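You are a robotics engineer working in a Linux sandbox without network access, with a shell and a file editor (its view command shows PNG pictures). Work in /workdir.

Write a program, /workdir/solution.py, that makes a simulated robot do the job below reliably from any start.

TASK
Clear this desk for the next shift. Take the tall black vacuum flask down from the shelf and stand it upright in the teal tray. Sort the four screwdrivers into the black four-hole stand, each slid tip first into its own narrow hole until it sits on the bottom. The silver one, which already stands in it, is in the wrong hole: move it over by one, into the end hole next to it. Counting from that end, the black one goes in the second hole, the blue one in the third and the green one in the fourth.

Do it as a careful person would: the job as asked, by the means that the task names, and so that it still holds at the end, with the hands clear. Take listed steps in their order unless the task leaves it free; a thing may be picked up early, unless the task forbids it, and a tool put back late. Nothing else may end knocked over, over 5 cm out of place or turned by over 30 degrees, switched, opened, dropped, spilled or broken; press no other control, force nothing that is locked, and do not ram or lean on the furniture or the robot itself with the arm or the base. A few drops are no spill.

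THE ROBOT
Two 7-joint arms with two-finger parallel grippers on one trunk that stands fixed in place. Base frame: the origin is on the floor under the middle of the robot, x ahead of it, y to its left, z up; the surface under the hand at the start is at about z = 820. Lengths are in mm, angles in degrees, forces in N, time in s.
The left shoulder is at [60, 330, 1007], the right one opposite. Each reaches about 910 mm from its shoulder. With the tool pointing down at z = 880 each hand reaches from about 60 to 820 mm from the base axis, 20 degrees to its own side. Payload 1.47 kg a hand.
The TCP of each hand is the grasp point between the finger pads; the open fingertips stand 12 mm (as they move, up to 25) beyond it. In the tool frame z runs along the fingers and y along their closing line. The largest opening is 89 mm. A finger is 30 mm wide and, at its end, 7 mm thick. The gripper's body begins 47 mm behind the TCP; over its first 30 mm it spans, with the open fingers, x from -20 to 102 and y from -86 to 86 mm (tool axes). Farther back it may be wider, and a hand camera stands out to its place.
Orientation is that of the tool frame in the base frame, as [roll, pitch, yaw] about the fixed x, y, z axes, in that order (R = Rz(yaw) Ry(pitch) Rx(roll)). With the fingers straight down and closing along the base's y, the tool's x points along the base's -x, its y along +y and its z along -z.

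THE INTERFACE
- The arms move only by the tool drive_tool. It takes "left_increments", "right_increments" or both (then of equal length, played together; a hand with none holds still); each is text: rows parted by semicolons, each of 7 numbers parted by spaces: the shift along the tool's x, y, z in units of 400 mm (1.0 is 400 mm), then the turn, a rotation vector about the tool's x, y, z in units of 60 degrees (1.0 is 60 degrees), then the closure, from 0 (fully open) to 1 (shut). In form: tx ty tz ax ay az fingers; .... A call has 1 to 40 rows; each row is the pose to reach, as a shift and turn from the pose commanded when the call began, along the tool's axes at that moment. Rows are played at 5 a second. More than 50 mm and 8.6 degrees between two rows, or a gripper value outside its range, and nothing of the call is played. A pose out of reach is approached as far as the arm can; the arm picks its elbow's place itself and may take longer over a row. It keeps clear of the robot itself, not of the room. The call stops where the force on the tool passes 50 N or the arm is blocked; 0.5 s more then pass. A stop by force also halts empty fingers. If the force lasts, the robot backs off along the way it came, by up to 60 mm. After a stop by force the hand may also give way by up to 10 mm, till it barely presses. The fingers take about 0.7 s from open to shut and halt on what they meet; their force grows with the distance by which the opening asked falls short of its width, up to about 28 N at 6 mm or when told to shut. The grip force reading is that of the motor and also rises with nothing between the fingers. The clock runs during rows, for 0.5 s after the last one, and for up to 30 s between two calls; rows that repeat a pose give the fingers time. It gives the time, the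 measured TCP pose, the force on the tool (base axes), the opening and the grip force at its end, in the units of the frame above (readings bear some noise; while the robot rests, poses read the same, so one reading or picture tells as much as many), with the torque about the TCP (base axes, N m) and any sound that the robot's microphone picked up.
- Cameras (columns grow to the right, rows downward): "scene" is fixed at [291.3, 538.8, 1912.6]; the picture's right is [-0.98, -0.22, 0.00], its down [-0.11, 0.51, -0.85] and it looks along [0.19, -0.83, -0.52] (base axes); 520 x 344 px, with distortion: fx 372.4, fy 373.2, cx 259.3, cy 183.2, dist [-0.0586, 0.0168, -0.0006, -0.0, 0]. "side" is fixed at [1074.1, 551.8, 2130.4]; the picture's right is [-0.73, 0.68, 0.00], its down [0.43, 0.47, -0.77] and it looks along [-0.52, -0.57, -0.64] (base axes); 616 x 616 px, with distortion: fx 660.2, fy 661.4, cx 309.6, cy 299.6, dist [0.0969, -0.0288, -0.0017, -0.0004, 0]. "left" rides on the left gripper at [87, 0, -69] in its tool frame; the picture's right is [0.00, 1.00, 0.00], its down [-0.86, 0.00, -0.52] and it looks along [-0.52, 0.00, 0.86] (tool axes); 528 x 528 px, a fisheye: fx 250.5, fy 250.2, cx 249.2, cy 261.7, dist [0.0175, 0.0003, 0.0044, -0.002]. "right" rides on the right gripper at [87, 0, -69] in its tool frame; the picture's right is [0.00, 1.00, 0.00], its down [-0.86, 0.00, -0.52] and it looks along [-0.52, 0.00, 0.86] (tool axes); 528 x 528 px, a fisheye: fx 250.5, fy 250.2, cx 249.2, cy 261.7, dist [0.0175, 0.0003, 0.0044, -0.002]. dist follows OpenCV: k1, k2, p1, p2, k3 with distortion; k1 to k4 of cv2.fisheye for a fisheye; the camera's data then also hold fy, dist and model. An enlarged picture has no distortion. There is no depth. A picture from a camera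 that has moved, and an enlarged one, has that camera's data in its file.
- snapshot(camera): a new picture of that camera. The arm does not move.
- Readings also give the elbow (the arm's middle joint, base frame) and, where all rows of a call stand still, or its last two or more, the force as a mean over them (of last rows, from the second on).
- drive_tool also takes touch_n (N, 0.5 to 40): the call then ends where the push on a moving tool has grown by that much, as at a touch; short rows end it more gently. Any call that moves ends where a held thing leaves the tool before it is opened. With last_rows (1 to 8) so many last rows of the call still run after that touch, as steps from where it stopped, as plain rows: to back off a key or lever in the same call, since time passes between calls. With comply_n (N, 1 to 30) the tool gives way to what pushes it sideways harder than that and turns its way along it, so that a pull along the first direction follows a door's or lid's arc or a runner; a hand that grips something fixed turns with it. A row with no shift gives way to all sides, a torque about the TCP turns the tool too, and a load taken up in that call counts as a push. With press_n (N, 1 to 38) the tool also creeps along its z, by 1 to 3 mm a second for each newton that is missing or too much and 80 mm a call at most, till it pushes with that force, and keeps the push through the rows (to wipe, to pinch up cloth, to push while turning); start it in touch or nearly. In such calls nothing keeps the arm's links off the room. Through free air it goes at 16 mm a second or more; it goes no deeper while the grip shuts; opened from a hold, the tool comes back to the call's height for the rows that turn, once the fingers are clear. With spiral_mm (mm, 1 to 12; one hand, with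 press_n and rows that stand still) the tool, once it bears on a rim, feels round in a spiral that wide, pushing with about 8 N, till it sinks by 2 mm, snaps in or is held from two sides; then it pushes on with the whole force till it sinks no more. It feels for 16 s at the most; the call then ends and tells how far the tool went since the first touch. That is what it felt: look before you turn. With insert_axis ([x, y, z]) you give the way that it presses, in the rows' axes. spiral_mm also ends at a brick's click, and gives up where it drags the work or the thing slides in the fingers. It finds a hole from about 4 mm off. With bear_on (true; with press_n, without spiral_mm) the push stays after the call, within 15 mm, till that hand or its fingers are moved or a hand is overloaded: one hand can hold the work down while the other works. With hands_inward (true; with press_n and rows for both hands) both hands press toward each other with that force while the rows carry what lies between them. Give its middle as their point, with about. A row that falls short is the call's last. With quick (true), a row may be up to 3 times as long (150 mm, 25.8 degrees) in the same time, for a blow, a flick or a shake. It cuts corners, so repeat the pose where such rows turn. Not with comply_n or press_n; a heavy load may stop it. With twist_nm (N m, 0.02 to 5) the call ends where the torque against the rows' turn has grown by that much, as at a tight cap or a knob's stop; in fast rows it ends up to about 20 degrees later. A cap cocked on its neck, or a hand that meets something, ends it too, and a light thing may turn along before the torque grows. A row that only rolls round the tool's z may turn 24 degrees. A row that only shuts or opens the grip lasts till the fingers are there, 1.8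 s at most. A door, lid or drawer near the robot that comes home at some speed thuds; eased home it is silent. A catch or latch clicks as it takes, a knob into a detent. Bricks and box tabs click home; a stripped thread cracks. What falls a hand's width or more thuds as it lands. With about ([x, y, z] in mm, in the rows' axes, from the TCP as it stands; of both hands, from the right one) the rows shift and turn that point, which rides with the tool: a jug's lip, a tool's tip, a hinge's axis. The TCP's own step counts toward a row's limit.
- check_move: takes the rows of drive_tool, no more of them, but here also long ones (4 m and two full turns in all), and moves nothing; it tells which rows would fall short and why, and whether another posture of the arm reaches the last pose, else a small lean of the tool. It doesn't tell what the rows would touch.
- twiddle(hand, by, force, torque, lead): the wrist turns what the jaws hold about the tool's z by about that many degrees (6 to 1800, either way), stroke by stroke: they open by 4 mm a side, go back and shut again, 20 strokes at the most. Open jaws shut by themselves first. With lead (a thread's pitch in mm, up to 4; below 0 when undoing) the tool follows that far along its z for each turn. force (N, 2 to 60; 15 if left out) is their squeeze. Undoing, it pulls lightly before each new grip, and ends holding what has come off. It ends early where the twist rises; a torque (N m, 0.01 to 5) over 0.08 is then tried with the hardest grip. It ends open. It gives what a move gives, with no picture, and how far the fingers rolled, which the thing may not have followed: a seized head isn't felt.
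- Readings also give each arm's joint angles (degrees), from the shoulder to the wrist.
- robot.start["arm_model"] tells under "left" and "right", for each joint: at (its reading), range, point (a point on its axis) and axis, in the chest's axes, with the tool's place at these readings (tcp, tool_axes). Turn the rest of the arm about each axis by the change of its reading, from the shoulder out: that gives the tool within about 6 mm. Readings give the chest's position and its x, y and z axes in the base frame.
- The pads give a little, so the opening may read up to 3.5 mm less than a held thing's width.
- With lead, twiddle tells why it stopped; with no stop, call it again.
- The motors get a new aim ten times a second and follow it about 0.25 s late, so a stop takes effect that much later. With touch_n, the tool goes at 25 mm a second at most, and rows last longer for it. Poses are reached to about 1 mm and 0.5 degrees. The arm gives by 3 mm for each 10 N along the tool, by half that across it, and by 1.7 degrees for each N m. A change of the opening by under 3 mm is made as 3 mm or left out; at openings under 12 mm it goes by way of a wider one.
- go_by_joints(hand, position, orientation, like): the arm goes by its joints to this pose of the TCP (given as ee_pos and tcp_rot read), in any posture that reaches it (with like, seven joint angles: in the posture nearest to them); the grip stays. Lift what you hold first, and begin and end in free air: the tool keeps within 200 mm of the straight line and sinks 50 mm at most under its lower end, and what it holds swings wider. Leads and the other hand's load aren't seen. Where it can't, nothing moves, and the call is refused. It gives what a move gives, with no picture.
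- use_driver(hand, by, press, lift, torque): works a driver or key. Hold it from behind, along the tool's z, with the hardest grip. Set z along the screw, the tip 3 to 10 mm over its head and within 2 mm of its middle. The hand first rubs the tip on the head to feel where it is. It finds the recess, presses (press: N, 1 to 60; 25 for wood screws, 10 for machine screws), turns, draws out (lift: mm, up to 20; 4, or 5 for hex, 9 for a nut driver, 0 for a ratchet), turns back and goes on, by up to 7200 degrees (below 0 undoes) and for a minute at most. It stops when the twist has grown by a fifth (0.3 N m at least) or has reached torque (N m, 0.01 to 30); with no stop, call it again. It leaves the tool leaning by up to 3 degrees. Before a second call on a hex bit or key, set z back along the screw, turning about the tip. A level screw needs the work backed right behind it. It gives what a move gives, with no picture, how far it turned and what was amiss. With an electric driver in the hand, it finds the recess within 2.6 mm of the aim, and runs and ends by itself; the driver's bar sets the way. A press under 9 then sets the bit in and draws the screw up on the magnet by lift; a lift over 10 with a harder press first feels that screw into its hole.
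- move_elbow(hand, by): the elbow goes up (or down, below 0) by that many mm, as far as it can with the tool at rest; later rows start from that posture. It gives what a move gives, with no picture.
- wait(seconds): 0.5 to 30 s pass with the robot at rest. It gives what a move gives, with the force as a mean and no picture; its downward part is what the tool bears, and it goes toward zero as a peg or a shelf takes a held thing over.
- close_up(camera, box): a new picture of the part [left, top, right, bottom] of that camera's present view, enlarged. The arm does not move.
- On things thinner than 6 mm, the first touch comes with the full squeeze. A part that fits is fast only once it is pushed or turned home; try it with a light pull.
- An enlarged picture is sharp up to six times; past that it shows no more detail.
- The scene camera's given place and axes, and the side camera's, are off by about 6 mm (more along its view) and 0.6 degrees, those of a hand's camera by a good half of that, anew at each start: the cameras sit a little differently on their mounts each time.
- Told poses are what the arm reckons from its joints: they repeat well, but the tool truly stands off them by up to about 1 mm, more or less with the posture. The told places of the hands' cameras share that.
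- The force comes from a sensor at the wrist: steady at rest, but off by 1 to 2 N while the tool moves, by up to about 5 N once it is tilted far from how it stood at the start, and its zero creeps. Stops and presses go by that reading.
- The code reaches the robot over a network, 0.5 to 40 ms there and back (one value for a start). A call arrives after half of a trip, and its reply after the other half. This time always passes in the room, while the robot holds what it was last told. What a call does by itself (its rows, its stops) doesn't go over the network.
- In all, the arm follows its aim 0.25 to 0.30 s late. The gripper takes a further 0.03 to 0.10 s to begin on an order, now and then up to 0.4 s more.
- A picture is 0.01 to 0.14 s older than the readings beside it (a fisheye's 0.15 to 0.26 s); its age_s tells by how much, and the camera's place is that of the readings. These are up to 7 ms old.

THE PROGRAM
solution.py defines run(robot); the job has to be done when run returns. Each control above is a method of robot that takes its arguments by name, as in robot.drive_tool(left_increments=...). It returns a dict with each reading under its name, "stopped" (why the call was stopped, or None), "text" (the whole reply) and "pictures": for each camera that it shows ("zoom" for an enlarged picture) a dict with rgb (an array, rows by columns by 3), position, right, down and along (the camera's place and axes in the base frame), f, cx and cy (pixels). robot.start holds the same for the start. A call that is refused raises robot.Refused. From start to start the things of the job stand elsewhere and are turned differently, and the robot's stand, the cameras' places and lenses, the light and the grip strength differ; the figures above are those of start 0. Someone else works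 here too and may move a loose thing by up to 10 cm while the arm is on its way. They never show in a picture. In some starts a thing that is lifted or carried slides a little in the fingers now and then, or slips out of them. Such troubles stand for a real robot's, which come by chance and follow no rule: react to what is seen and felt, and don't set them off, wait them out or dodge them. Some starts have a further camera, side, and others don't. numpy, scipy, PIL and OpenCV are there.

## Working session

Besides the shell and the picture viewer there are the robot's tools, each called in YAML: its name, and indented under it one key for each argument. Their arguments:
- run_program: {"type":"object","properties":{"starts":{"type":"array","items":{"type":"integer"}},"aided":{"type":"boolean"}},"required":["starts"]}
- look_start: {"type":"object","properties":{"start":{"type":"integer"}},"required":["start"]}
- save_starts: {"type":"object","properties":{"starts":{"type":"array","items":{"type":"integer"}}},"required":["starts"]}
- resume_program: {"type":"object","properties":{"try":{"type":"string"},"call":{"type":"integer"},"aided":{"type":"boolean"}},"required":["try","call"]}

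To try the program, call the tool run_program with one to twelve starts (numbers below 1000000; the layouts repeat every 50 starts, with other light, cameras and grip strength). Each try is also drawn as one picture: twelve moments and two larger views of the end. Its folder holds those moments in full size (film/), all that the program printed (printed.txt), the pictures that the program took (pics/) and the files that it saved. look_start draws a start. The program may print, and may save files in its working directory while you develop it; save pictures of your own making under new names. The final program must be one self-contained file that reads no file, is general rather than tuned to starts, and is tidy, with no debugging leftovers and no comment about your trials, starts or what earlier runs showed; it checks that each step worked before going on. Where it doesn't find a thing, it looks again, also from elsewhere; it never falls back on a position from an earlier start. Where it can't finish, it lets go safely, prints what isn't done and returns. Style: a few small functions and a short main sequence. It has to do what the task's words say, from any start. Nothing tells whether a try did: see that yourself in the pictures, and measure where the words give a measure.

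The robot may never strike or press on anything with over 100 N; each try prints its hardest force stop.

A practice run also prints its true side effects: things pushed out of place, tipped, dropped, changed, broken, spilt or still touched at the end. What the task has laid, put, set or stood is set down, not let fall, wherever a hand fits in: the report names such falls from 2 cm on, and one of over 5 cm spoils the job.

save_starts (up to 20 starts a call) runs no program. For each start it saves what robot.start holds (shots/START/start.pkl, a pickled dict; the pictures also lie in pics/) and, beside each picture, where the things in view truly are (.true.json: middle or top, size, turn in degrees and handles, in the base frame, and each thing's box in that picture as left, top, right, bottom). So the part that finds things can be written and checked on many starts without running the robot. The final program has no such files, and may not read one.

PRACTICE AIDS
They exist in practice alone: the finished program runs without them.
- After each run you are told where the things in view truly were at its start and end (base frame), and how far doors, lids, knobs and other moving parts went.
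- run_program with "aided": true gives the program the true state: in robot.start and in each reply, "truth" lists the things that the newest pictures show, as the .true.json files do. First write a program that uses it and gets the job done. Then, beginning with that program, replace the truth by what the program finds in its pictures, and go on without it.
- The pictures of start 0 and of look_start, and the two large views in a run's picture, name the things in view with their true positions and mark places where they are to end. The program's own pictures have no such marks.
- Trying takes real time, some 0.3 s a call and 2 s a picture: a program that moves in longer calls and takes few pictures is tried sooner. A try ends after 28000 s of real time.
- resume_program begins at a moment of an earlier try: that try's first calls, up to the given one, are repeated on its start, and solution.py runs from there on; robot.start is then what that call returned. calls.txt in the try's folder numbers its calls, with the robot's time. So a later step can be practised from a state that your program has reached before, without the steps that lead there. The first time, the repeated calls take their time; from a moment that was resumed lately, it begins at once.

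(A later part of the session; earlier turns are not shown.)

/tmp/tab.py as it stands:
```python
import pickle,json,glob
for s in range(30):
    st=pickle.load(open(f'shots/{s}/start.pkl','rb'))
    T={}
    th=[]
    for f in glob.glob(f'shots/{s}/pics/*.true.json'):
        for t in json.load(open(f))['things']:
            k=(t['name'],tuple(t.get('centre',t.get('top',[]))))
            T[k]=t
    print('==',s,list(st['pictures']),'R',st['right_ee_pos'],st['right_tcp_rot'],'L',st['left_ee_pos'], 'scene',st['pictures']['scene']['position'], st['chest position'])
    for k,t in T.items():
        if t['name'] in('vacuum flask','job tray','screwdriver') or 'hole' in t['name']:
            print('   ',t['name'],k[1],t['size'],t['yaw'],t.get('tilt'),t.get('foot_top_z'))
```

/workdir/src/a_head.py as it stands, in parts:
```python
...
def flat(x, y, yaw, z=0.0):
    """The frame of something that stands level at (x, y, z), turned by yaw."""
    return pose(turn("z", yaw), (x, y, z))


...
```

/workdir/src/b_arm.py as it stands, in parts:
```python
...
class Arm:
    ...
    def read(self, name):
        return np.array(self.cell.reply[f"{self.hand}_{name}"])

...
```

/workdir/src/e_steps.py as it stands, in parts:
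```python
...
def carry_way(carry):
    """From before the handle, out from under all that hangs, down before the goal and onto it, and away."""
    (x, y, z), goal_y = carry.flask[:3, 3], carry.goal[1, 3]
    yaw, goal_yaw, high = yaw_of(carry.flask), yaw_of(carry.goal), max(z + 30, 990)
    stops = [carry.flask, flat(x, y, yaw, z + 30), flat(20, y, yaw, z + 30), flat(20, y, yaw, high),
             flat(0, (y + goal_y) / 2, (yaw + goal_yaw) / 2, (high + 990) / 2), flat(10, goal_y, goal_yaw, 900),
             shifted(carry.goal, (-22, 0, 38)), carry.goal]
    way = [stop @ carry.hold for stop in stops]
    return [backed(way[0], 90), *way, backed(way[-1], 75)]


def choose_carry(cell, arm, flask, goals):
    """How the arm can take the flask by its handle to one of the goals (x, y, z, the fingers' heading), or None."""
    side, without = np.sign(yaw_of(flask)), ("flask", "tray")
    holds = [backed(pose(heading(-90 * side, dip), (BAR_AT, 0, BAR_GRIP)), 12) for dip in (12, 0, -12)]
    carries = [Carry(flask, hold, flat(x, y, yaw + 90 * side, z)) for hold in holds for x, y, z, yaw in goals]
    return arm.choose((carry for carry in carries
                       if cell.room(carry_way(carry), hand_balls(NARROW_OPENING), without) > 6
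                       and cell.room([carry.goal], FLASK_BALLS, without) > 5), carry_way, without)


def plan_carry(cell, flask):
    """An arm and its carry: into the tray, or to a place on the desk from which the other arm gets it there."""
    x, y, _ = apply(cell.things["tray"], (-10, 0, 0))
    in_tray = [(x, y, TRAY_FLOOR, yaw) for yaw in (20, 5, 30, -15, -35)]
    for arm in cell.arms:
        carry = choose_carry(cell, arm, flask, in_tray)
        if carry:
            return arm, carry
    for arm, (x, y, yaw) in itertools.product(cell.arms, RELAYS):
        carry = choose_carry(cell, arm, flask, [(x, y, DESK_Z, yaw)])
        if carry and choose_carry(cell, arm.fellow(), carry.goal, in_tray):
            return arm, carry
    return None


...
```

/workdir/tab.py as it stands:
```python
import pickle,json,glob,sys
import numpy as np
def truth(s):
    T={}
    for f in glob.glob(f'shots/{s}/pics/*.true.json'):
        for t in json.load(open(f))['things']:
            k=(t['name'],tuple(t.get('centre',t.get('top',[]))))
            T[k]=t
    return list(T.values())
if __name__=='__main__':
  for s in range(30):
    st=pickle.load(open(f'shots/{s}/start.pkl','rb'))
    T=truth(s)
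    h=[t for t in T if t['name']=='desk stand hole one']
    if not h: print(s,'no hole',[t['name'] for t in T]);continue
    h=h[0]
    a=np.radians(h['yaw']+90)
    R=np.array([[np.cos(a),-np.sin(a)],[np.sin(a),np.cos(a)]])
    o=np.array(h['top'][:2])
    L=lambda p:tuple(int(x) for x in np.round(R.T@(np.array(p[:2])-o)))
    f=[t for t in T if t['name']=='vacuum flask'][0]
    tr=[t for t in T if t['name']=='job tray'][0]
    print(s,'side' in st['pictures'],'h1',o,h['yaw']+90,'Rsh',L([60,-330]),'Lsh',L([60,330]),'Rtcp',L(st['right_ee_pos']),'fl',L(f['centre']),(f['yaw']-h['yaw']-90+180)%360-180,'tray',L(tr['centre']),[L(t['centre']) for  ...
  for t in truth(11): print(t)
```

```bash
cd /workdir && cat src/c_eye.py src/d_find.py
```

```text
# ---------------------------------------------------------------- seeing

Found = namedtuple("Found", "frame score")


class View:
    """A picture with its camera's place, and how strongly each of its pixels shows each tone."""

    def __init__(self, picture, to_desk):
        self.picture = picture
        axes = np.array([picture["right"], picture["down"], picture["along"]]).T
        self.frame = to_desk @ pose(axes, picture["position"])
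        rgb = cv2.GaussianBlur(picture["rgb"].astype(np.float32), (0, 0), 0.6)
        red, green, blue = np.log(rgb + 20).transpose(2, 0, 1)
        cool, bluish = np.clip((green - red - 0.15) / 0.35, 0, 1), blue - green
        grey = rgb.mean(2)
        dark, dark_around = -np.log(np.array([grey, cv2.medianBlur(grey.astype(np.uint8), 21)]) + 20) / 1.5
        self.tones = {
            "dark": dark,
            "black": dark - np.clip((np.ptp([red, green, blue], axis=0) - 0.25) / 0.3, 0, 1),
            "silver": cv2.GaussianBlur(np.minimum(8 * np.abs(dark - dark_around), 1), (0, 0), 0.8),
            "blue": cool * np.clip((bluish - 0.15) / 0.2, 0, 1),
            "teal": cool * np.clip((0.3 - np.abs(bluish)) / 0.15, 0, 1),
            "green": cool * np.clip((-bluish - 0.15) / 0.15, 0, 1),
            "yellow": np.clip((np.minimum(red, green) - blue - 0.4) / 0.4, 0, 1)}
        self.shown = np.ones(rgb.shape[:2], np.float32)
        if picture["model"] == "fisheye":
            rows, columns = np.indices(self.shown.shape)
            self.shown[np.hypot(columns - picture["cx"], rows - picture["cy"]) > 1.05 * picture["f"]] = 0

    def project(self, points):
        """The pixels (column, row) of points."""
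        local = ((points - self.frame[:3, 3]) @ self.frame[:3, :3]).astype(np.float32)
        k, off_axis = self.picture["dist"], np.hypot(local[..., 0], local[..., 1]) + 1e-6
        angle = np.arctan2(off_axis, local[..., 2])
        if self.picture["model"] == "fisheye":
            radius = angle * np.polyval([k[3], k[2], k[1], k[0], 1], np.minimum(angle, 1.3) ** 2)
        else:
            slope = np.tan(np.minimum(angle, 1.4))
            radius = slope * np.polyval([k[4], k[1], k[0], 1], np.minimum(slope, 1) ** 2)
        scale = np.array([self.picture["f"], self.picture["fy"]])
        return local[..., :2] * (radius / off_axis)[..., None] * scale + (self.picture["cx"], self.picture["cy"])

    def sample(self, tone, points):
        """The tone at the points (rows, points, 3), and whether the picture shows them."""
        pixels = self.project(points).astype(np.float32)
        return [cv2.remap(image, pixels, None, cv2.INTER_LINEAR) for image in (self.tones[tone], self.shown)]

    def ignoring(self, boxes):
        """The same view, less what lies behind the boxes (frame, low corner, high corner)."""
        view = copy.copy(self)
        view.shown = self.shown.copy()
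        for frame, low, high in boxes:
            pixels = self.project(apply(frame, grid(*np.linspace(low, high, 5).T)))
            cv2.fillConvexPoly(view.shown, cv2.convexHull(pixels.round().astype(np.int32)), 0)
        return view

    def contrast(self, tone, outline, frames, reach, core=0.0):
        """For each frame of a thing, how much more of the tone there is just inside its outline than outside.

        A thin rod has to stand out on both sides. A part next to a core, a cylinder about the z axis, may have
        one side in shadow, and counts as undecided where it lies before or behind that core.
        """
        point, first, second, radius = outline[:, :3], outline[:, 3:6], outline[:, 6:9], outline[:, 9:]
        eye = np.einsum("nji,nj->ni", frames[:, :3, :3], self.frame[:3, 3] - frames[:, :3, 3])
        distance = np.linalg.norm(point - eye[:, None], axis=2, keepdims=True)
        ray = (point - eye[:, None]) / distance
        on_first, on_second = (ray * first).sum(2, keepdims=True), (ray * second).sum(2, keepdims=True)
        out = unit(np.where(radius > 0, np.cross(first, ray), first * (abs(on_second) + 1e-6) + second * abs(on_first)))
        reach = np.maximum(reach, distance / self.picture["f"])
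        inside = point + out * np.where(radius > 0, np.maximum(radius - reach, 0), -reach)
        (inner, inner_shown), (outer, outer_shown) = (
            self.sample(tone, points @ frames[:, :3, :3].transpose(0, 2, 1) + frames[:, None, :3, 3])
            for points in (inside, point + out * (radius + reach)))
        beside_core = np.abs(np.cross(ray, inside)[..., 2]) >= core * np.hypot(ray[..., 0], ray[..., 1])
        gain = np.where(beside_core, np.tanh(4 * (inner - outer)) * (inner_shown * outer_shown > 0.99), 0.27)
        other_side = gain[:, np.arange(len(outline)) ^ 1]
        if core:
            gain = (gain + np.maximum(gain, other_side)) / 2
        else:
            gain = np.where((0 < radius[:, 0]) & (radius[:, 0] <= DRIVER_R), np.minimum(gain, other_side), gain)
        facing = (on_first * on_second <= 0)[..., 0]
        return (gain * facing).sum(1) / (facing.sum(1) + 1e-6)


# An outline is made of pairs of rows (point, first, second, radius). They stand for the two sides of a rod (its
# direction and radius), for an edge (the normals of its faces) or for a flat mark's border (its outward direction).

def rod(start, end, radii, count):
    points, radii = np.linspace(start, end, count), np.linspace(*np.broadcast_to(radii, 2), count)
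    direction = unit(points[-1] - points[0])
    return np.array([[*p, *side * direction, 0, 0, 0, r] for p, r in zip(points, radii) for side in (-1, 1)])


def edge(start, end, first, second=(0, 0, 0), count=8):
    return np.array([[*point, *first, *second, 0] for point in np.linspace(start, end, count)])


def rim(height, radius, face, count=24):
    """The edge of a disc on the z axis that faces up (1) or down (-1)."""
    spokes = [turn("z", angle)[:, 0] for angle in np.arange(count) * 360 / count]
    return np.array([[*radius * spoke + height * UP, *spoke, *face * UP, 0] for spoke in spokes])


def border(middle, size, face=0, count=8):
    """The level rectangle around a flat mark (face 0), a box's top (1) or its bottom (-1)."""
    sides, half = [], np.array([*size, 0]) / 2
    for out in ((1, 0, 0), (0, 1, 0), (-1, 0, 0), (0, -1, 0)):
        along = 0.8 * half * np.cross(UP, out)
        sides.append(edge(middle + half * out - along, middle + half * out + along, out, face * UP, count))
    return np.vstack(sides)


def box(size, height):
    uprights = [edge((x * size[0] / 2, y * size[1] / 2, 5), (x * size[0] / 2, y * size[1] / 2, height - 5),
                     (x, 0, 0), (0, y, 0), int(height // 15)) for x, y in grid((-1, 1), (-1, 1))]
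    return np.vstack([border(0 * UP, size, -1), border(height * UP, size, 1), *uprights])


def nudges(changes, pivot=(0, 0, 0)):
    """The frames that shift by (x, y, z) and turn about the pivot by a rotation vector, given as rows of six."""
    frames = np.tile(np.eye(4), (len(changes), 1, 1))
    frames[:, :3, :3] = Rotation.from_rotvec(changes[:, 3:], degrees=True).as_matrix()
    frames[:, :3, 3] = changes[:, :3] + pivot - frames[:, :3, :3] @ pivot
    return frames


def places(xs, ys, z, yaws):
    """The frames of something that stands level at height z, at all of these places."""
    return nudges(grid(xs, ys, [z], [0], [0], yaws))


def match(views, looks, frames, reach):
    """How well a thing's looks (weight, tone, outline[, core]) fit the views in each of the frames, up to 1."""
    return np.concatenate([sum(weight * view.contrast(tone, outline, frames[first:first + 500], reach, *core)
                               for view in views for weight, tone, outline, *core in looks)
                           for first in range(0, len(frames), 500)]) / len(views)


def fit(views, looks, guesses, spread, reaches, pivot=(0, 0, 0), rivals=1):
    """The frame in which the looks fit best: the best few guesses, refined at ever shorter reaches."""
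    guesses, fits = np.reshape(guesses, (-1, 4, 4)), []
    guesses = guesses[np.argsort(-match(views, looks, guesses, reaches[0]))]
    while len(guesses) and len(fits) < rivals:
        frame = guesses[0]
        guesses = guesses[np.linalg.norm((guesses - frame)[:, :3] @ [*pivot, 1], axis=1) > 20]
        for reach in reaches:
            change = climb(lambda tries: match(views, looks, frame @ nudges(tries, pivot), reach),
                           np.zeros(6), np.multiply(spread, reach / reaches[0]), 7, 80)
            frame = frame @ nudges(change[None], pivot)[0]
        fits.append(Found(frame, match(views, looks, frame[None], 2.5 * reaches[-1])[0]))
    return best_of(fits)


def best_of(fits):
    return max(fits, key=lambda found: found.score)


# ---------------------------------------------------------------- finding things
# The flask's frame is at its foot with x towards the handle; a screwdriver's is at its tip with z towards
# the cap; the stand's has y towards its first hole.

FINGERTIPS = np.vstack([part for side in (-1, 1) for part in (
    edge((14.5, 48 * side, 10.3), (14.5, 52 * side, 10.3), (1, 0, 0), UP, 4),
    edge((11, 45.6 * side, 11), (-11, 45.6 * side, 11), (0, -side, 0), UP),
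    edge((-16, 45.6 * side, 8), (-16, 45.6 * side, -10), (0, -side, 0), (-1, 0, 0)),
    edge((14.5, 52.6 * side, 9), (14.5, 52.6 * side, 0), (0, side, 0), (1, 0, 0), 6))])
MAT = border(MAT_MIDDLE, MAT_SIZE, count=20)
STATION = np.vstack([edge(STATION_MIDDLE + out - 0.8 * along, STATION_MIDDLE + out + 0.8 * along, unit(out), count=4)
                     for half in [np.diag([0, STATION_SIZE[1], STATION_SIZE[0]])[1:] / 2]
                     for out, along in (*itertools.permutations(half), *itertools.permutations(-half))])
TRAY = box(TRAY_SIZE, TRAY_RIM - MAT_Z)
FLASK_BODY = np.vstack([rod((0, 0, 25), (0, 0, 165), (48.5, 49.5), 10), rod((0, 0, 178), (0, 0, 194), FLASK_R, 3),
                        rim(FLASK_H, 40, 1), rim(2, 46, -1)])
FLASK_HANDLE = np.vstack([rod((BAR_AT, 0, 80), (BAR_AT, 0, 150), BAR_R, 8), rod((56, 0, 170), (70, 0, 168), BAR_R, 3),
                          rod((58, 0, 50), (72, 0, 56), BAR_R, 3)])
FLASK_LOOKS = [(0.5, "dark", FLASK_BODY), (0.5, "dark", FLASK_HANDLE, FLASK_R + 3)]
FLASK_BALLS = grid([0], [0], [FLASK_R + 10, FLASK_H / 2], [FLASK_R])
HOLES = np.array([(0, (1.5 - hole) * HOLE_PITCH, HOLE_FLOOR - DESK_Z) for hole in range(4)])
STAND = box(STAND_SIZE, STAND_TOP - DESK_Z)
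MOUTHS = np.vstack([border(hole + (STAND_TOP - HOLE_FLOOR) * UP, (17, 17), count=3) for hole in HOLES])
HANDLE = np.vstack([rod((0, 0, 52), (0, 0, 68), DRIVER_R, 3), rod((0, 0, 103), (0, 0, 109), DRIVER_R, 2)])
LABEL = rod((0, 0, 76), (0, 0, 96), DRIVER_R, 3)
CAP = np.vstack([rod((0, 0, 114), (0, 0, 121), DRIVER_R, 2), rim(DRIVER_LEN, 6, 1, 8)])
POINT = np.vstack([rod((0, 0, 41), (0, 0, 45), (3, 5), 2), rod((0, 0, 10), (0, 0, 34), 1.3, 3), rim(40, 2, -1, 4)])
MIDDLE = 82 * UP
LYING = backed(pose(turn("y", 90), DRIVER_R * UP), MIDDLE[2])
SHELF_PLACES = places(range(140, 225, 4), range(-620, -130, 4), SHELF_Z, [0])
DESK_PLACES = places(range(6, 240, 8), range(-560, 0, 8), DESK_Z, range(0, 180, 12))


def upright(stand, hole, swing=0):
    """The frame of a screwdriver that stands in that hole of the stand."""
    return stand @ pose(turn("z", swing), HOLES[hole])


def gripper_boxes(tool, opening):
    """Boxes around what the hand's camera sees of its own gripper."""
    half, tip = opening / 2, fingertip(opening)
    boxes = [(tool, (-20, -90, -66), (40, 90, -47))]
    for side in (-1, 1):
        boxes += [(tool, (-17, side * (half - 0.5), -30), (17, side * (half + 13), tip + 1)),
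                  (tool, (-19, side * (half + 1), -60), (19, side * (half + 30), tip - 36)),
                  (tool, (-19, side * (half + 1), -70), (19, side * (half + 56), tip - 62))]
    return boxes


def find_fingertips(view, tool):
    """The tool's frame, as its own camera sees it with the fingers wide open."""
    guesses = tool @ nudges(grid(*[np.arange(-10, 11, 2)] * 3, [0], [0], [0]))
    return fit([view], [(1, "dark", FINGERTIPS)], guesses, (1.5, 1.5, 1.5, 0, 0, 0), (1.5, 0.7, 0.3))


def find_desk(views):
    """The desk's frame, anywhere before the robot: by the blue mat, the tray on it and the yellow station above."""
    tray = border(MAT_MIDDLE - (40, 150, 0), TRAY_SIZE)
    guesses = places(range(200, 1150, 50), range(-950, 1000, 50), 0, range(-100, 101, 10)) @ flat(-170, -120, 0)
    return fit(views, [(0.4, "blue", MAT[::2]), (0.35, "teal", tray), (0.25, "yellow", STATION)],
               guesses, (30, 30, 0, 0, 0, 6), (50, 20, 8), (170, 120, 0))


def find_mat(views):
    """The desk's frame more exactly, from the mat's borders."""
    return fit(views, [(1, "blue", MAT)], np.eye(4), (20, 20, 0, 0, 0, 3), (25, 10, 4, 1.5), (170, 120, 0))


def find_tray(view):
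    guesses = places(range(40, 300, 20), range(-100, 300, 20), MAT_Z, range(-90, 90, 15))
    return fit([view], [(1, "teal", TRAY)], guesses, (10, 10, 0, 0, 0, 6), (12, 5, 1.5))


def find_stand(view, last):
    """The stand, the same way round as when it was last seen."""
    yaw = 0 if last is None else yaw_of(last)
    anywhere = places(range(20, 240, 10), range(-330, 120, 10), DESK_Z, yaw + np.arange(-84, 90, 12))
    looks = [(0.5, "dark", STAND), (0.5, "dark", MOUTHS)]
    return best_of(fit([view], looks, guesses, (5, 5, 0, 0, 0, 4), (6, 3, 0.8), rivals=3)
                   for guesses in (anywhere, last) if guesses is not None)


def find_flask(views, guesses, sizes=3):
    """The flask standing upright at one of the guessed places; its handle may point anywhere."""
    likely = guesses[np.argsort(-match(views, FLASK_LOOKS[:1], guesses, sizes))[:25]]
    frame = fit(views, FLASK_LOOKS, likely[:, None] @ places([0], [0], 0, range(0, 360, 3)),
                (2, 2, 0, 0, 0, 3), (3, 1.5, 0.8)).frame
    return Found(frame, match(views, [(1, "dark", FLASK_BODY)], frame[None], 3)[0])


def find_lying(view, name, things):
    """The screwdriver of that colour, lying on the desk somewhere off the stand and the other screwdrivers."""
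    view = view.ignoring((things[other], *np.add(BOUNDS[other], [[-2], [2]]))
                         for other in ("stand", *DRIVER_ORDER) if other in things and other != name)
    dark_parts = CAP if name == "silver" else np.vstack([HANDLE, CAP])
    looks = [(0.4, name, HANDLE), (0.15, "silver", LABEL), (0.45, "dark", dark_parts)]
    rough = fit([view], looks, DESK_PLACES @ LYING, (0, 4, 5, 6, 0, 0), (5, 2), MIDDLE, rivals=8).frame
    ends = [fit([view], looks + [(0.2, "dark", POINT)], rough @ flip, (0, 1, 4, 2, 0, 0), (2, 0.7), MIDDLE)
            for flip in nudges(grid([0], [0], [0], [0, 180], [0], [0]), MIDDLE)]
    return best_of(Found(frame, score * (colour_of(view, frame, 52) == name)) for frame, score in ends)


def find_standing(view, stand, hole):
    """The screwdriver that sits on the bottom of that hole, where it has play to lean."""
    leans = nudges(grid([0], [0], [0], range(-10, 11, 2), range(-10, 11, 2), [0]), 50 * UP)
    return fit([view], [(1, "dark", CAP)], upright(stand, hole) @ leans, (0, 0, 0.5, 0.7, 0.7, 0), (3, 1), 50 * UP)


def colour_of(view, driver, lowest=80):
    """Which screwdriver that is; the black one's handle is darker than its grey cap, the silver one's lighter."""
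    axis = apply(driver, grid([0], [0], np.arange(lowest, 122, 2)))[None]
    blue, green, dark = (view.sample(tone, axis)[0][0] for tone in ("blue", "green", "dark"))
    if (blue + green)[-3:].min() > 0.5:
        return None
    if max(blue.mean(), green.mean()) > 0.2:
        return "blue" if blue.mean() > green.mean() else "green"
    return "black" if np.quantile(dark[:-5], 0.75) > dark[-3:].mean() else "silver"
```

```bash
cd /workdir && cat fake.py t30.py t31.py t29.py src/x_spy.py mk.sh lg.sh
```

```text
# offline run of the whole program on a kinematic stand-in, with true places instead of pictures
import os
os.environ['OMP_NUM_THREADS']=os.environ['OPENBLAS_NUM_THREADS']='1'
from dev import *
from scipy.spatial.transform import Rotation
import sys
g=load('a_head','c_eye','d_find','b_arm','e_steps');globals().update(g)
ST={}
class Fake:
    class Refused(Exception):pass
    def __init__(s,stand,flask,home=None):
        home={45:0,0:11,-45:42}.get(stand[2],11) if home is None else home
        if home not in ST: ST[home]=start(home)
        s.start=dict(ST[home]);s.to=flat(*stand);s.ch={h:Chain(s.start,h,s.to) for h in('left','right')}
        s.q={h:np.array(s.start[h+'_joint angles']) for h in s.ch};s.w={h:88.8 for h in s.ch};s.n=0
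        s.T={'flask':flat(*flask,SHELF_Z),'tray':flat(130,105,0,824),'stand':flat(110,-105,0,820)}
        s.T['silver']=upright(s.T['stand'],1,0)
        for k,n in enumerate(DRIVER_ORDER[1:]): s.T[n]=flat(18,-225-50*k,180,820)@LYING
        s.held={};s.log=[];s.start.update(s.reply());s.start['pictures']={'left':None,'right':None}
    def tool(s,h): return s.ch[h].forward(s.q[h][None])[0][0]
    def reply(s,stopped=None):
        r={'stopped':stopped};s.n+=1
        for h in s.ch:
            T=np.linalg.inv(s.to)@s.tool(h)
            r.update({h+'_ee_pos':T[:3,3],h+'_tcp_rot':Rotation.from_matrix(T[:3,:3]).as_euler('xyz',degrees=True),h+'_joint angles':s.q[h],h+'_grip_width':s.w[h]})
        return r
    def snapshot(s,camera): s.log.append('look'+camera[0]);return {'pictures':{camera:None}}
    def go_by_joints(s,hand,position,orientation,like): s.q[hand]=np.array(like);return s.reply()
    def drive_tool(s,touch_n=None,press_n=None,**k):
        h='left' if 'left_increments' in k else 'right';rows=np.array([r.split() for r in k[h+'_increments'].split(';')],float);T0=s.tool(h);stop=None
        w=(1-rows[-1,6])*88.8
        if w<1 and h not in s.held:
            for n,F in s.T.items():
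                p=apply(F,(BAR_AT,0,BAR_GRIP) if n=='flask' else (0,0,DRIVER_GRIP))
                if n not in('tray','stand') and np.linalg.norm(p-T0[:3,3])<25: s.held[h]=n,np.linalg.inv(T0)@F;s.log.append(h[0].upper()+':'+n)
        if w>20: s.held.pop(h,None)
        s.w[h]=(14.8 if s.held[h][0]=='flask' else 12.2) if h in s.held else w
        for r in rows:
            T=T0@pose(Rotation.from_rotvec(r[3:6]*60,degrees=True).as_matrix(),r[:3]*400)
            q,miss=s.ch[h].solve(T,s.q[h][None],6);s.q[h]=q[0]
            if h in s.held:
                n,rel=s.held[h];s.T[n]=s.tool(h)@rel
                floor=828 if n!='flask' or s.T[n][1,3]>0 else 820
                if touch_n and s.T[n][2,3]<floor+.5: s.T[n][2,3]=floor;stop='touch';break
            elif touch_n and s.tool(h)[0,3]+fingertip(0)>WALL_X-2*FLASK_R: stop='touch';break
        if press_n and h not in s.held: s.T['flask']=rolled(s.T['flask'],(T0-s.tool(h))[1,3]/2);s.log.append(h[0].upper()+':roll')
        return s.reply(stop)
def go(stand,flask,home=None,verbose=False):
    R=Fake(stand,flask,home);g['RNG']=np.random.default_rng(0)
    Arm.view_of=lambda self,p:None
    def locate_desk(cell): cell.place_desk(np.linalg.inv(R.to));cell.things['flask']=R.T['flask'].copy()
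    def level(F): return flat(F[0,3],F[1,3],yaw_of(F),F[2,3])
    def find_flask(views,guesses,sizes=3):
        F=level(R.T['flask']);return Found(F,.8*(np.linalg.norm(guesses[:,:3,3]-F[:3,3],axis=1).min()<12))
    def standing(F): return next((n for n in DRIVER_ORDER if np.linalg.norm((R.T[n]-F)[:3,3])<9),None)
    def say(*a):
        t=' '.join(a);R.log.append('['+t.replace('Trouble: ','')+']' if t[:4]!='Done' else 'DONE')
        if sum('[' in l for l in R.log)>=4: raise KeyboardInterrupt
    g.update(locate_desk=locate_desk,find_mat=lambda v:Found(np.eye(4),1),find_tray=lambda v:Found(R.T['tray'],1),find_stand=lambda v,l:Found(R.T['stand'],1),
        find_flask=find_flask,check_flask=lambda arm,f:level(R.T['flask']),find_lying=lambda v,n,t:Found(R.T[n],1),
        find_standing=lambda v,st,h:Found(upright(st,h),1.*bool(standing(upright(st,h)))),colour_of=lambda v,F:standing(F),print=say)
    t=time.process_time()
    try: g['run'](R)
    except KeyboardInterrupt: pass
    L=R.log;looks=''.join(l[-1] for l in L if l[:4]=='look')
    return f'{stand} {flask} n={R.n} cpu={time.process_time()-t:.0f} {looks} '+' '.join(l for l in L if l[:4]!='look')
if __name__=='__main__':
    for s in map(int,sys.argv[1:]):
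        T=truth(s);D=true_desk(T);print(s,go(tuple(int(x) for x in np.round(xyz(np.linalg.inv(D))/5)*5),true_flask(T,D).round().astype(int).tolist(),s),flush=True)
from fake import *
import fake
Arm.view_of=lambda self,p:None
def cell_of(stand,flask,home=None):
    R=Fake(stand,flask,home);c=Cell(R);c.place_desk(np.linalg.inv(R.to));c.things={k:v.copy() for k,v in R.T.items()};c.holes=[None,'silver',None,None];return c
def explain(arm,q,way,wo=(),lim0=12):
    q=q[None];ch=arm.chain;hand=hand_balls(29);blocks=arm.obstacles(wo)
    for row in in_rows(way):
        r,miss=ch.solve(row,q,4);step=np.abs(r-q).max();q=r
        tools,c,rad=ch.link_balls(q);c=np.concatenate([c,placed(tools,hand)],1);rad=np.concatenate([rad,hand[:,3]])
        G=np.array([gaps(c[:,3:12],rad[3:12],[b])[0] for b in blocks]);tr=np.array([gaps(c[:,3:],rad[3:],[b])[0]-15 for b in ch.trunk])
        k=np.argmin([gaps(c[:,i:i+1],rad[i:i+1],[blocks[G.argmin()]])[0] for i in range(3,12)])+3
        ap=(np.linalg.norm(c[:,:4,None]-c[:,None,8:],axis=-1)-rad[:4,None]-rad[8:]).min();lim=np.minimum(q-ch.low,ch.high-q)[0]
        if min(G.min(),tr.min(),ap,2*lim.min()-4,2*(q[0,3]-25),100-3*step)<lim0 or miss[0]>2: print('      row',row[:3,3].round(),f'miss {miss[0]:.1f} step {step:.0f} room {G.min():.0f}#{G.argmin()}b{k} trunk {tr.min():.0f}#{tr.argmin()} apart {ap:.0f} lim {lim.min():.0f}#{lim.argmin()}',q[0].round())
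if __name__=='__main__':
    c=cell_of((-610,-245,-45),(207,-280,93));a=c.arms[0];print(a.hand,a.home,a.chain.low,a.chain.high,a.chain.points[1]);F=c.things['flask'];wo=('flask','tray');a.cell.reply['left_grip_width']=29
    for dip in (12,0,-12):
        for yaw in (20,5,30,-15,-35):
            k=Carry(F,backed(pose(heading(-90,dip),(BAR_AT,0,BAR_GRIP)),12),flat(120,105,yaw+90,828));w=carry_way(k);P,S=a.rate(w,a.obstacles(wo))
            print(dip,yaw,'room',round(c.room(w,hand_balls(29),wo)),len(P),S.max(initial=-999).round(),(S>0).sum(),P[S.argmax()].round())
            if yaw in(20,-15): explain(a,P[S.argmax()],w,wo)
from t30 import *
def way2(carry,kind):
    (x, y, z), goal_y = carry.flask[:3, 3], carry.goal[1, 3]
    yaw, goal_yaw, high = yaw_of(carry.flask), yaw_of(carry.goal), max(z + 30, 990)
    if kind=='A': mid=[flat(20, y, yaw, z + 30), flat(20, y, yaw, high),flat(0, (y + goal_y) / 2, (yaw + goal_yaw) / 2, (high + 990) / 2), flat(10, goal_y, goal_yaw, 900)]
    if kind=='B': mid=[flat(60, y, yaw, z + 30), flat(60, y, yaw, 990), flat(50, goal_y-100, goal_yaw, 980), flat(50, goal_y, goal_yaw, 900)]
    if kind=='C': mid=[flat(20, y, yaw, z + 30), flat(20, y, yaw, high),flat(15, (y + goal_y) / 2, (yaw + goal_yaw) / 2, (high + 990) / 2), flat(50, goal_y, goal_yaw, 900)]
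    stops = [carry.flask, flat(x, y, yaw, z + 30), *mid, shifted(carry.goal, (-22, 0, 38)), carry.goal]
    way = [stop @ carry.hold for stop in stops]
    return [backed(way[0], 90), *way, backed(way[-1], 75)]
for fl in ((207,-280,93),(200,-280,-90)):
  c=cell_of((-610,-245,-45),fl);a=c.arms[0];F=c.things['flask'];wo=('flask','tray');a.cell.reply['left_grip_width']=29;side=np.sign(fl[2])
  for kind in 'ABC':
    for dip in (12,25,35):
        out=[]
        for yaw in (45,30,20,5):
            k=Carry(F,backed(pose(heading(-90*side,dip),(BAR_AT,0,BAR_GRIP)),12),flat(120,105,yaw+90*side,828));w=way2(k,kind);P,S=a.rate(w,a.obstacles(wo))
            out.append(f'{yaw}: room {c.room(w,hand_balls(29),wo):3.0f} slack {S.max(initial=-999):4.0f} n{(S>0).sum():3d}')
        print(fl,kind,dip,' | '.join(out),flush=True)
from dev import *
import collections,os
R=collections.defaultdict(list)
for s in range(50):
    if not os.path.exists(f'shots/{s}'): print('no',s);continue
    T=truth(s);D=true_desk(T);I=np.linalg.inv(D);st=start(s);f=true_flask(T,D)
    R[tuple(np.round(xyz(I)/5).astype(int)*5)].append((s,f.round().astype(int).tolist()))
for k,v in R.items():
    s=v[0][0];st=start(s);I=np.linalg.inv(true_desk(truth(s)))
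    print([int(x) for x in k],len(v),'hands',*[(I@np.r_[st[h+'_ee_pos'],1])[:3].round() for h in('right','left')],'cams',list(st['pictures']));print('    ',v)


# ---- development logger
import pickle,time,builtins,sys,traceback
LOG=open('log.txt','w')
np.set_printoptions(precision=1,suppress=True,linewidth=220)
def log(*a): builtins.print(*a,file=LOG,flush=True)
def print(*a): builtins.print(*a);log('>>>',*a)
class Spy:
    def __init__(s,robot):
        s.robot=robot;s.start=robot.start;s.Refused=robot.Refused;s.n=0;s.T={};s.pics=[];s.drivers=[];s.to=None;s.cell=None;s.last=robot.start
        h=[t for t in robot.start.get('truth',[]) if t['name']=='desk stand hole one']
        if h:
            h=h[0];s.to=np.linalg.inv(flat(h['top'][0],h['top'][1],h['yaw']+90)@flat(-110,60,0));s.yaw=h['yaw']+90;s.note(robot.start)
            log('truth',s.state())
    def note(s,r):
        if s.to is None or not r.get('truth'): return
        drivers=[]
        for t in r['truth']:
            if t['name'] in('vacuum flask','job tray','desk stand hole one'):
                v=np.r_[apply(s.to,t.get('centre',t.get('top'))),(t['yaw']-s.yaw+180)%360-180,t.get('tilt',0)]
                if t['name']=='vacuum flask': v[:3]-=(23*np.cos(np.radians(v[3])),23*np.sin(np.radians(v[3])),106)
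                s.T[t['name'].split()[1]]=v
            if t['name']=='screwdriver': drivers.append(np.r_[apply(s.to,t['centre']),(t['yaw']-s.yaw+180)%360-180,t['tilt']])
        s.drivers=drivers
    def state(s): return ' '.join(f'{k}{v.round().astype(int).tolist()}' for k,v in s.T.items())+' sd'+''.join(str(d.round().astype(int).tolist()) for d in s.drivers)
    def __getattr__(s,name):
        def call(**kw):
            old=dict(s.T);od=s.drivers;s.n+=1
            f=sys._getframe(1);names=[]
            while f and f.f_code.co_name!='_run':
                if f.f_code.co_name not in('wrapped','attempt','<genexpr>','play','insist','put_away'): names.append(f.f_code.co_name)
                f=f.f_back
            where='/'.join(names[::-1])
            try: r=getattr(s.robot,name)(**kw)
            except s.Refused as e: log('  REFUSED',s.n,where,str(e)[:150]);raise
            s.note(r);ret=r
            if name=='snapshot': r=dict(s.last,pictures=r['pictures'],truth=r.get('truth'),stopped=None)
            else: s.last=r
            hand=kw.get('hand',kw.get('camera','left' if 'left_increments' in kw else 'right'));hand=hand if hand in('left','right') else 'right'
            to=s.cell.to_desk;p=apply(to,r[hand+'_ee_pos']);arm=[a for a in s.cell.arms if a.hand==hand][0]
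            held=bool(arm.trail)
            for k in old:
                if np.abs(old[k]-s.T[k])[:4].max()>2.5 and not(k=='flask' and (held or 'roll' in where and 'travel' not in where)): log('  CHANGE',s.n,where,k,old[k],s.T[k],'tcp',p)
            if not held and len(od)==len(s.drivers):
                for a,b in zip(od,s.drivers):
                    if a[4]>45 and b[4]>45 and 2.5<np.abs(a-b)[:4].max() and abs(abs(a-b)[1]-50)>2: log('  CHANGE',s.n,where,'driver',a,b,'tcp',p)
            if name=='go_by_joints' and np.abs(np.array(kw['like'])-r[hand+'_joint angles']).max()>10: log('  OFF',s.n,where,np.array(kw['like']).round(),np.array(r[hand+'_joint angles']).round(),'slack',arm.chain.slack(np.array([kw['like'],r[hand+'_joint angles']]),arm.obstacles(),hand_balls(29),True).round())
            if r.get('stopped'): log('  STOP',s.n,where,p,r['stopped'][:90])
            if 'press_n' in kw: log('  PRESS',s.n,where,p,r['text'][:160].replace('\n',' '))
            if held and s.to is not None:
                T=s.to@pose(Rotation.from_euler('xyz',r[hand+'_tcp_rot'],degrees=True).as_matrix(),r[hand+'_ee_pos']);I=np.linalg.inv(T)
                if 'move_flask' in where or 'sort' not in where and r[hand+'_grip_width']>14.4: log('   held',s.n,p.round(),'flask',s.T['flask'],'dz',round(T[2,3]-s.T['flask'][2],1),'w',r[hand+'_grip_width'],'Fz',r[hand+'_contact_force'][2])
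                else:
                    for d in s.drivers:
                        if np.linalg.norm(d[:3]-T[:3,3])<65: log('   held',s.n,p.round(),apply(I,d[:3]),d[4],'w',r[hand+'_grip_width'])
            if name=='snapshot':
                s.pics.append((f'{s.n} '+'/'.join(n for n in names[::-1] if n not in('look','look_at')),hand,to,dict(r,pictures=None),r['pictures'][kw['camera']],arm.camera_error[0]))
            return ret
        return call
def short(v):
    if isinstance(v,Found): return short(v.frame)+f' s={v.score:.2f}'
    if isinstance(v,np.ndarray) and v.shape==(4,4):
        return str(np.r_[v[:3,3],yaw_of(v) if abs(v[2,2])>.7 else np.degrees(np.arctan2(v[1,2],v[0,2]))])
    if isinstance(v,tuple) and len(v)==2 and isinstance(v[0],Arm):
        c=v[1];return v[0].hand+(f' swing {c.swing}'+(f'/{c.spin}' if c.spin else '') if isinstance(c,Sorting) else f' dip {-np.degrees(np.arcsin(c.hold[2,2])):.0f} goal {short(c.goal)}')
    return str(v)
def traced(name,before=False):
    fn=globals()[name]
    def wrapped(*a,**k):
        words=[x for x in a if isinstance(x,(str,int))]
        if before: log(SPY.n,f't={SPY.last["time_s"]:.0f}','==',name,*words,SPY.state() if name=='survey' else '')
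        r=fn(*a,**k)
        if not before or r is not None: log('  ',SPY.n,name,*words,short(r))
        return r
    globals()[name]=wrapped
for n in 'find_desk find_mat find_tray find_stand find_flask find_lying find_standing plan_carry plan_sorting check_flask colour_of slide_in'.split():
    if n!='colour_of': traced(n)
for n in 'locate_desk survey move_flask roll_flask sort_driver'.split(): traced(n,True)
_init=Cell.__init__
def init(self,robot): SPY.cell=self;_init(self,robot)
Cell.__init__=init
_run=run
_run.__code__=_run.__code__.replace(co_name='_run')
def run(robot):
    global SPY
    SPY=Spy(robot);t=time.process_time()
    try: _run(SPY)
    except Exception: print(traceback.format_exc())
    finally:
        log('END',SPY.n,'calls t',SPY.last['time_s'],'cpu',round(time.process_time()-t),SPY.state(),'cam',[(a.hand,a.camera_error) for a in SPY.cell.arms])
        pickle.dump(SPY.pics,open('pics.pkl','wb'))
def explain(arm,poses):
    rows=in_rows([arm.tool(),*poses]);q=arm.joints()[None];ch=arm.chain;hand=hand_balls(arm.width());blocks=arm.obstacles(arm.cell.things)
    for row in rows:
        r,miss=ch.solve(row,q,4);step=np.abs(r-q).max();q=r
        tools,c,rad=ch.link_balls(q);c=np.concatenate([c,placed(tools,hand)],1);rad=np.concatenate([rad,hand[:,3]])
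        g=np.array([gaps(c[:,3:12],rad[3:12],[b])[0] for b in blocks]);tr=np.array([gaps(c[:,3:],rad[3:],[b])[0]-15 for b in ch.trunk])
        ap=(np.linalg.norm(c[:,:4,None]-c[:,None,8:],axis=-1)-rad[:4,None]-rad[8:]).min();lim=np.minimum(q-ch.low,ch.high-q)[0]
        if min(g.min(),tr.min(),ap,2*lim.min()-4,2*(q[0,3]-25),100-3*step)<0 or miss[0]>2: log('      row',row[:3,3].round(),f'miss {miss[0]:.1f} step {step:.0f} room {g.min():.0f}#{g.argmin()} trunk {tr.min():.0f}#{tr.argmin()} apart {ap:.0f} lim {lim.min():.0f}#{lim.argmin()}',q[0].round())
_move=Arm.move
def move(self,*poses,**k):
    try: return _move(self,*poses,**k)
    except Trouble as e:
        if 'no room' in str(e): log('   NOROOM',SPY.n,sys._getframe(1).f_code.co_name,self.joints());explain(self,poses)
        raise
move.__code__=move.__code__.replace(co_name='wrapped');Arm.move=move
#!/bin/bash
cd /workdir/src; cat a_head.py c_eye.py d_find.py b_arm.py e_steps.py $1 > ../solution.py; cd ..; python -c "import solution"; wc -l solution.py
#!/bin/bash
for d in runs/$1_start*; do echo "## $d" $(grep plan_sorting $d/log.txt | awk '{print $4,$6}' | sed 's/right //' | tr '\n' ' ') "press" $(grep -c "PRESS.*slide_in" $d/log.txt) "dz" $(grep "held.*flask" $d/log.txt | sed -E 's/.* ([0-9.]+) *\] dz ([0-9.]+).*/\2\/\1/' | tr '\n' ' '); grep -E "CHANGE|>>> [^D]|REFUSED|STOP|NOROOM|^      row" $d/log.txt | grep -v -E "changed by as much|it sank|CHANGE.*seize/grip" | sed -E 's/time_s.*//; s/ cam Found.*//; s/ +/ /g;s/tray\[13., 10., 836, -90, 0\]//' | cut -c1-200; done
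```

```bash
cd /workdir && python - <<'E'
import re
p='src/e_steps.py';s=open(p).read()
s=s.replace("""             flat(0, (y + goal_y) / 2, (yaw + goal_yaw) / 2, (high + 990) / 2), flat(10, goal_y, goal_yaw, 900),""",
"""             flat(15, (y + goal_y) / 2, (yaw + goal_yaw) / 2, (high + 990) / 2), flat(50, goal_y, goal_yaw, 900),""")
s=s.replace("for dip in (12, 0, -12)]","for dip in (12, 0, 25, -12, 35)]")
s=s.replace("for yaw in (20, 5, 30, -15, -35)]","for yaw in (20, 5, 30, 45, -15, -35)]")
open(p,'w').write(s)
E
(time python fake.py 42 45 0 3 > o1.txt) 2>&1 | grep real & (python fake.py 5 8 11 46 > o2.txt); wait; cat o1.txt o2.txt
```

```text
real	3m35.092s
42 (-610, -245, -45) [207, -280, 93] n=254 cpu=40 llllllllllllllllll L:flask L:silver L:black L:blue L:green DONE
45 (-660, -495, 0) [182, -197, -87] n=204 cpu=111 llllllllllllllllllllll L:roll L:flask L:silver L:black L:blue L:green DONE
0 (-660, -195, 45) [188, -244, 76] n=198 cpu=21 rrrrrrrrrrrrrrrrrrrrrr R:roll R:flask R:silver R:black R:blue R:green DONE
3 (-510, -145, 45) [208, -242, 89] n=215 cpu=39 rrrrrrrrrrrrrrrrrrrrrr R:roll R:flask R:silver R:black R:blue R:green DONE
5 (-560, -95, 45) [197, -189, -90] n=207 cpu=20 rrrrrrrrrrrrrrrrrr R:flask R:silver R:black R:blue R:green DONE
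8 (-560, -145, 45) [199, -227, -90] n=197 cpu=19 rrrrrrrrrrrrrrrrrr R:flask R:silver R:black R:blue R:green DONE
11 (-610, -245, 0) [184, -404, -80] n=304 cpu=36 rrrrrrrrrrrrrrrrrrrrrr R:flask L:flask R:silver R:black R:blue R:green DONE
46 (-510, -145, 0) [192, -212, -63] n=169 cpu=17 rrrrrrrrrrrrrrrrrr R:flask R:silver R:black R:blue R:green DONE
```

```bash
cd /workdir && cat dev.py; python t29.py 2>&1 | cut -c1-900
```

```text
import pickle,json,glob,time,sys
import numpy as np
np.set_printoptions(precision=1,suppress=True,linewidth=200)
from tab import truth
def load(*parts):
    g={}
    exec(compile('\n'.join(open(f'/workdir/src/{p}.py').read() for p in parts),'sol','exec'),g)
    return g
def start(s): return pickle.load(open(f'/workdir/shots/{s}/start.pkl','rb'))
def true_desk(T):
    h=[t for t in T if t['name']=='desk stand hole one'][0]
    a=np.radians(h['yaw']+90);D=np.eye(4);D[:2,:2]=[[np.cos(a),-np.sin(a)],[np.sin(a),np.cos(a)]]
    D[:2,3]=np.array(h['top'][:2])+D[:2,:2]@[-110,60];return D
def true_flask(T,D):
    f=[t for t in T if t['name']=='vacuum flask'][0]
    c=D[:3,:3].T@(np.array(f['centre'])-D[:3,3]);y=(f['yaw']-np.degrees(np.arctan2(D[1,0],D[0,0]))+180)%360-180
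    return np.array([c[0]-23*np.cos(np.radians(y)),c[1]-23*np.sin(np.radians(y)),y])
def run_views(g,run,calib=True):
    """list of (tag,view,tool,width,truth dict) of an aided run"""
    to,P=pickle.load(open(f'/workdir/runs/{run}/pics.pkl','rb'));out=[];best=(np.zeros(3),0)
    for tag,hand,T,w,c,tr,rep in P[:3]:
        if w>87 and calib:
            T=tool_of(g,c,to);f=g['find_fingertips'](g['View'](c,to),T);e=((T[:3,3]-f[0][:3,3])@T[:3,:3],f[1])
            if e[1]>best[1]: best=e
    for tag,hand,T,w,c,tr,rep in P:
        T=tool_of(g,c,to);v=g['View'](c,to);v.frame[:3,3]+=T[:3,:3]@best[0];g['hide_gripper'](v,T,w)
        yaw0=-np.degrees(np.arctan2(to[1,0],to[0,0]));D={}
        for t in tr:
            if 'yaw' in t: D.setdefault(t['name'],[]).append(np.r_[g['apply'](to,t.get('centre',t.get('top'))),g['wrap'](t['yaw']-yaw0),t.get('tilt',0)])
        out.append((tag,v,T,w,D))
    return out,best
def tool_of(g,c,to):
    F=to@g['pose'](np.array([c['right'],c['down'],c['along']]).T,c['position'])
    a=np.arctan2(.52,.857);M=g['pose'](np.array([[0,1,0],[-np.cos(a),0,-np.sin(a)],[-np.sin(a),0,np.cos(a)]]).T,(87,0,-69))
    return F@np.linalg.inv(M)
def draw(g,v,items,scale=2):
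    import cv2
    im=(255*(v.picture['rgb'][...,::-1]/255.)**.7).astype(np.uint8);im[v.shown<.5]=im[v.shown<.5]*np.array([.6,.6,1])+np.array([0,0,0])
    im=cv2.resize(im,None,fx=scale,fy=scale,interpolation=cv2.INTER_CUBIC)
    for o,F in items:
        eye=F[:3,:3].T@(v.frame[:3,3]-F[:3,3]);ray=g['unit'](o[:,:3]-eye)
        p=o[:,:3]+g['unit'](np.cross(o[:,3:6],ray))*o[:,9:];k=(ray*o[:,3:6]).sum(1)*(ray*o[:,6:9]).sum(1)<=0
        for u in v.project(g['apply'](F,p[k])): cv2.circle(im,tuple(((u+.5)*scale-.5).round().astype(int).tolist()),1,(0,255,255),-1)
    return im

def xyz(F): return np.r_[F[:2,3],np.degrees(np.arctan2(F[1,0],F[0,0]))]
def wr(v): v=np.array(v,float);v[-1]=(v[-1]+180)%360-180;return v
def flask_of(f): return np.r_[f[0]-23*np.cos(np.radians(f[3])),f[1]-23*np.sin(np.radians(f[3])),f[3]]

def logged(g,run):
    """list of (tag,view,tool,truth dict name->list of [x,y,z,yaw,tilt] in the view's desk frame) of a run logged by x_spy"""
    from scipy.spatial.transform import Rotation
    P=pickle.load(open(glob.glob(f'/workdir/runs/{run}/pics.pkl')[0],'rb'));out=[]
    for tag,hand,to,r,pic,err in P:
        T=to@g['pose'](Rotation.from_euler('xyz',r[hand+'_tcp_rot'],degrees=True).as_matrix(),r[hand+'_ee_pos'])
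        v=g['View'](pic,to);v.frame[:3,3]+=T[:3,:3]@err;v=v.ignoring(g['gripper_boxes'](T,r[hand+'_grip_width']));D={}
        yaw0=-np.degrees(np.arctan2(to[1,0],to[0,0]))
        for t in r.get('truth') or []:
            if 'yaw' in t: D.setdefault(t['name'],[]).append(np.r_[g['apply'](to,t.get('centre',t.get('top'))),(t['yaw']-yaw0+180)%360-180,t.get('tilt',0)])
        out.append((tag,v,T,D))
    return out
[-660, -195, 45] 31 hands [ -26. -566. 1229.] [-662.  269. 1230.] cams ['scene', 'right', 'left', 'side']
     [(0, [188, -244, 76]), (1, [192, -235, -59]), (2, [199, -357, 98]), (4, [197, -331, 70]), (6, [194, -249, -47]), (7, [210, -316, -81]), (9, [198, -279, -81]), (14, [198, -266, 50]), (15, [210, -299, -82]), (16, [200, -318, 70]), (17, [210, -329, 110]), (18, [208, -368, -79]), (19, [197, -276, -51]), (20, [196, -372, -78]), (21, [190, -267, 50]), (22, [192, -280, -72]), (25, [210, -349, -106]), (26, [190, -240, -62]), (27, [210, -286, -101]), (29, [192, -285, -92]), (30, [189, -316, 94]), (32, [189, -249, -69]), (34, [200, -339, -54]), (36, [204, -420, -84]), (37, [195, -252, 79]), (40, [210, -357, 109]), (41, [191, -330, -97]), (43, [204, -342, -68]), (44, [197, -349, 53]), (48, [208, -359, -59]), (49, [206, -361, 109])]
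[-510, -145, 45] 4 hands [  28. -469. 1230.] [-512.  319. 1230.] cams ['scene', 'right', 'left', 'side']
     [(3, [208, -242, 89]), (31, [190, -311, 53]), (33, [192, -360, -69]), (47, [199, -318, -75])]
[-560, -95, 45] 1 hands [  73. -466. 1229.] [-563.  369. 1230.] cams ['scene', 'right', 'left', 'side']
     [(5, [197, -189, -90])]
[-560, -145, 45] 4 hands [  74. -515. 1230.] [-563.  320. 1230.] cams ['scene', 'right', 'left', 'side']
     [(8, [199, -227, -90]), (10, [191, -212, -79]), (12, [189, -295, -74]), (24, [196, -295, -79])]
[-610, -245, 0] 7 hands [-283. -575. 1230.] [-283.   85. 1230.] cams ['scene', 'right', 'left', 'side']
     [(11, [184, -404, -80]), (13, [208, -423, 108]), (23, [181, -385, 91]), (28, [198, -475, 69]), (35, [191, -353, 91]), (38, [199, -433, -100]), (39, [204, -428, -60])]
[-610, -245, -45] 1 hands [-612. -710. 1229.] [  24.  125. 1229.] cams ['scene', 'right', 'left', 'side']
     [(42, [207, -280, 93])]
[-660, -495, 0] 1 hands [-333. -825. 1229.] [-333. -164. 1230.] cams ['scene', 'right', 'left', 'side']
     [(45, [182, -197, -87])]
[-510, -145, 0] 1 hands [-182. -475. 1230.] [-183.  186. 1229.] cams ['scene', 'right', 'left', 'side']
     [(46, [192, -212, -63])]
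```

```bash
cd /workdir && ./mk.sh x_spy.py
```

```text
1264 solution.py
```

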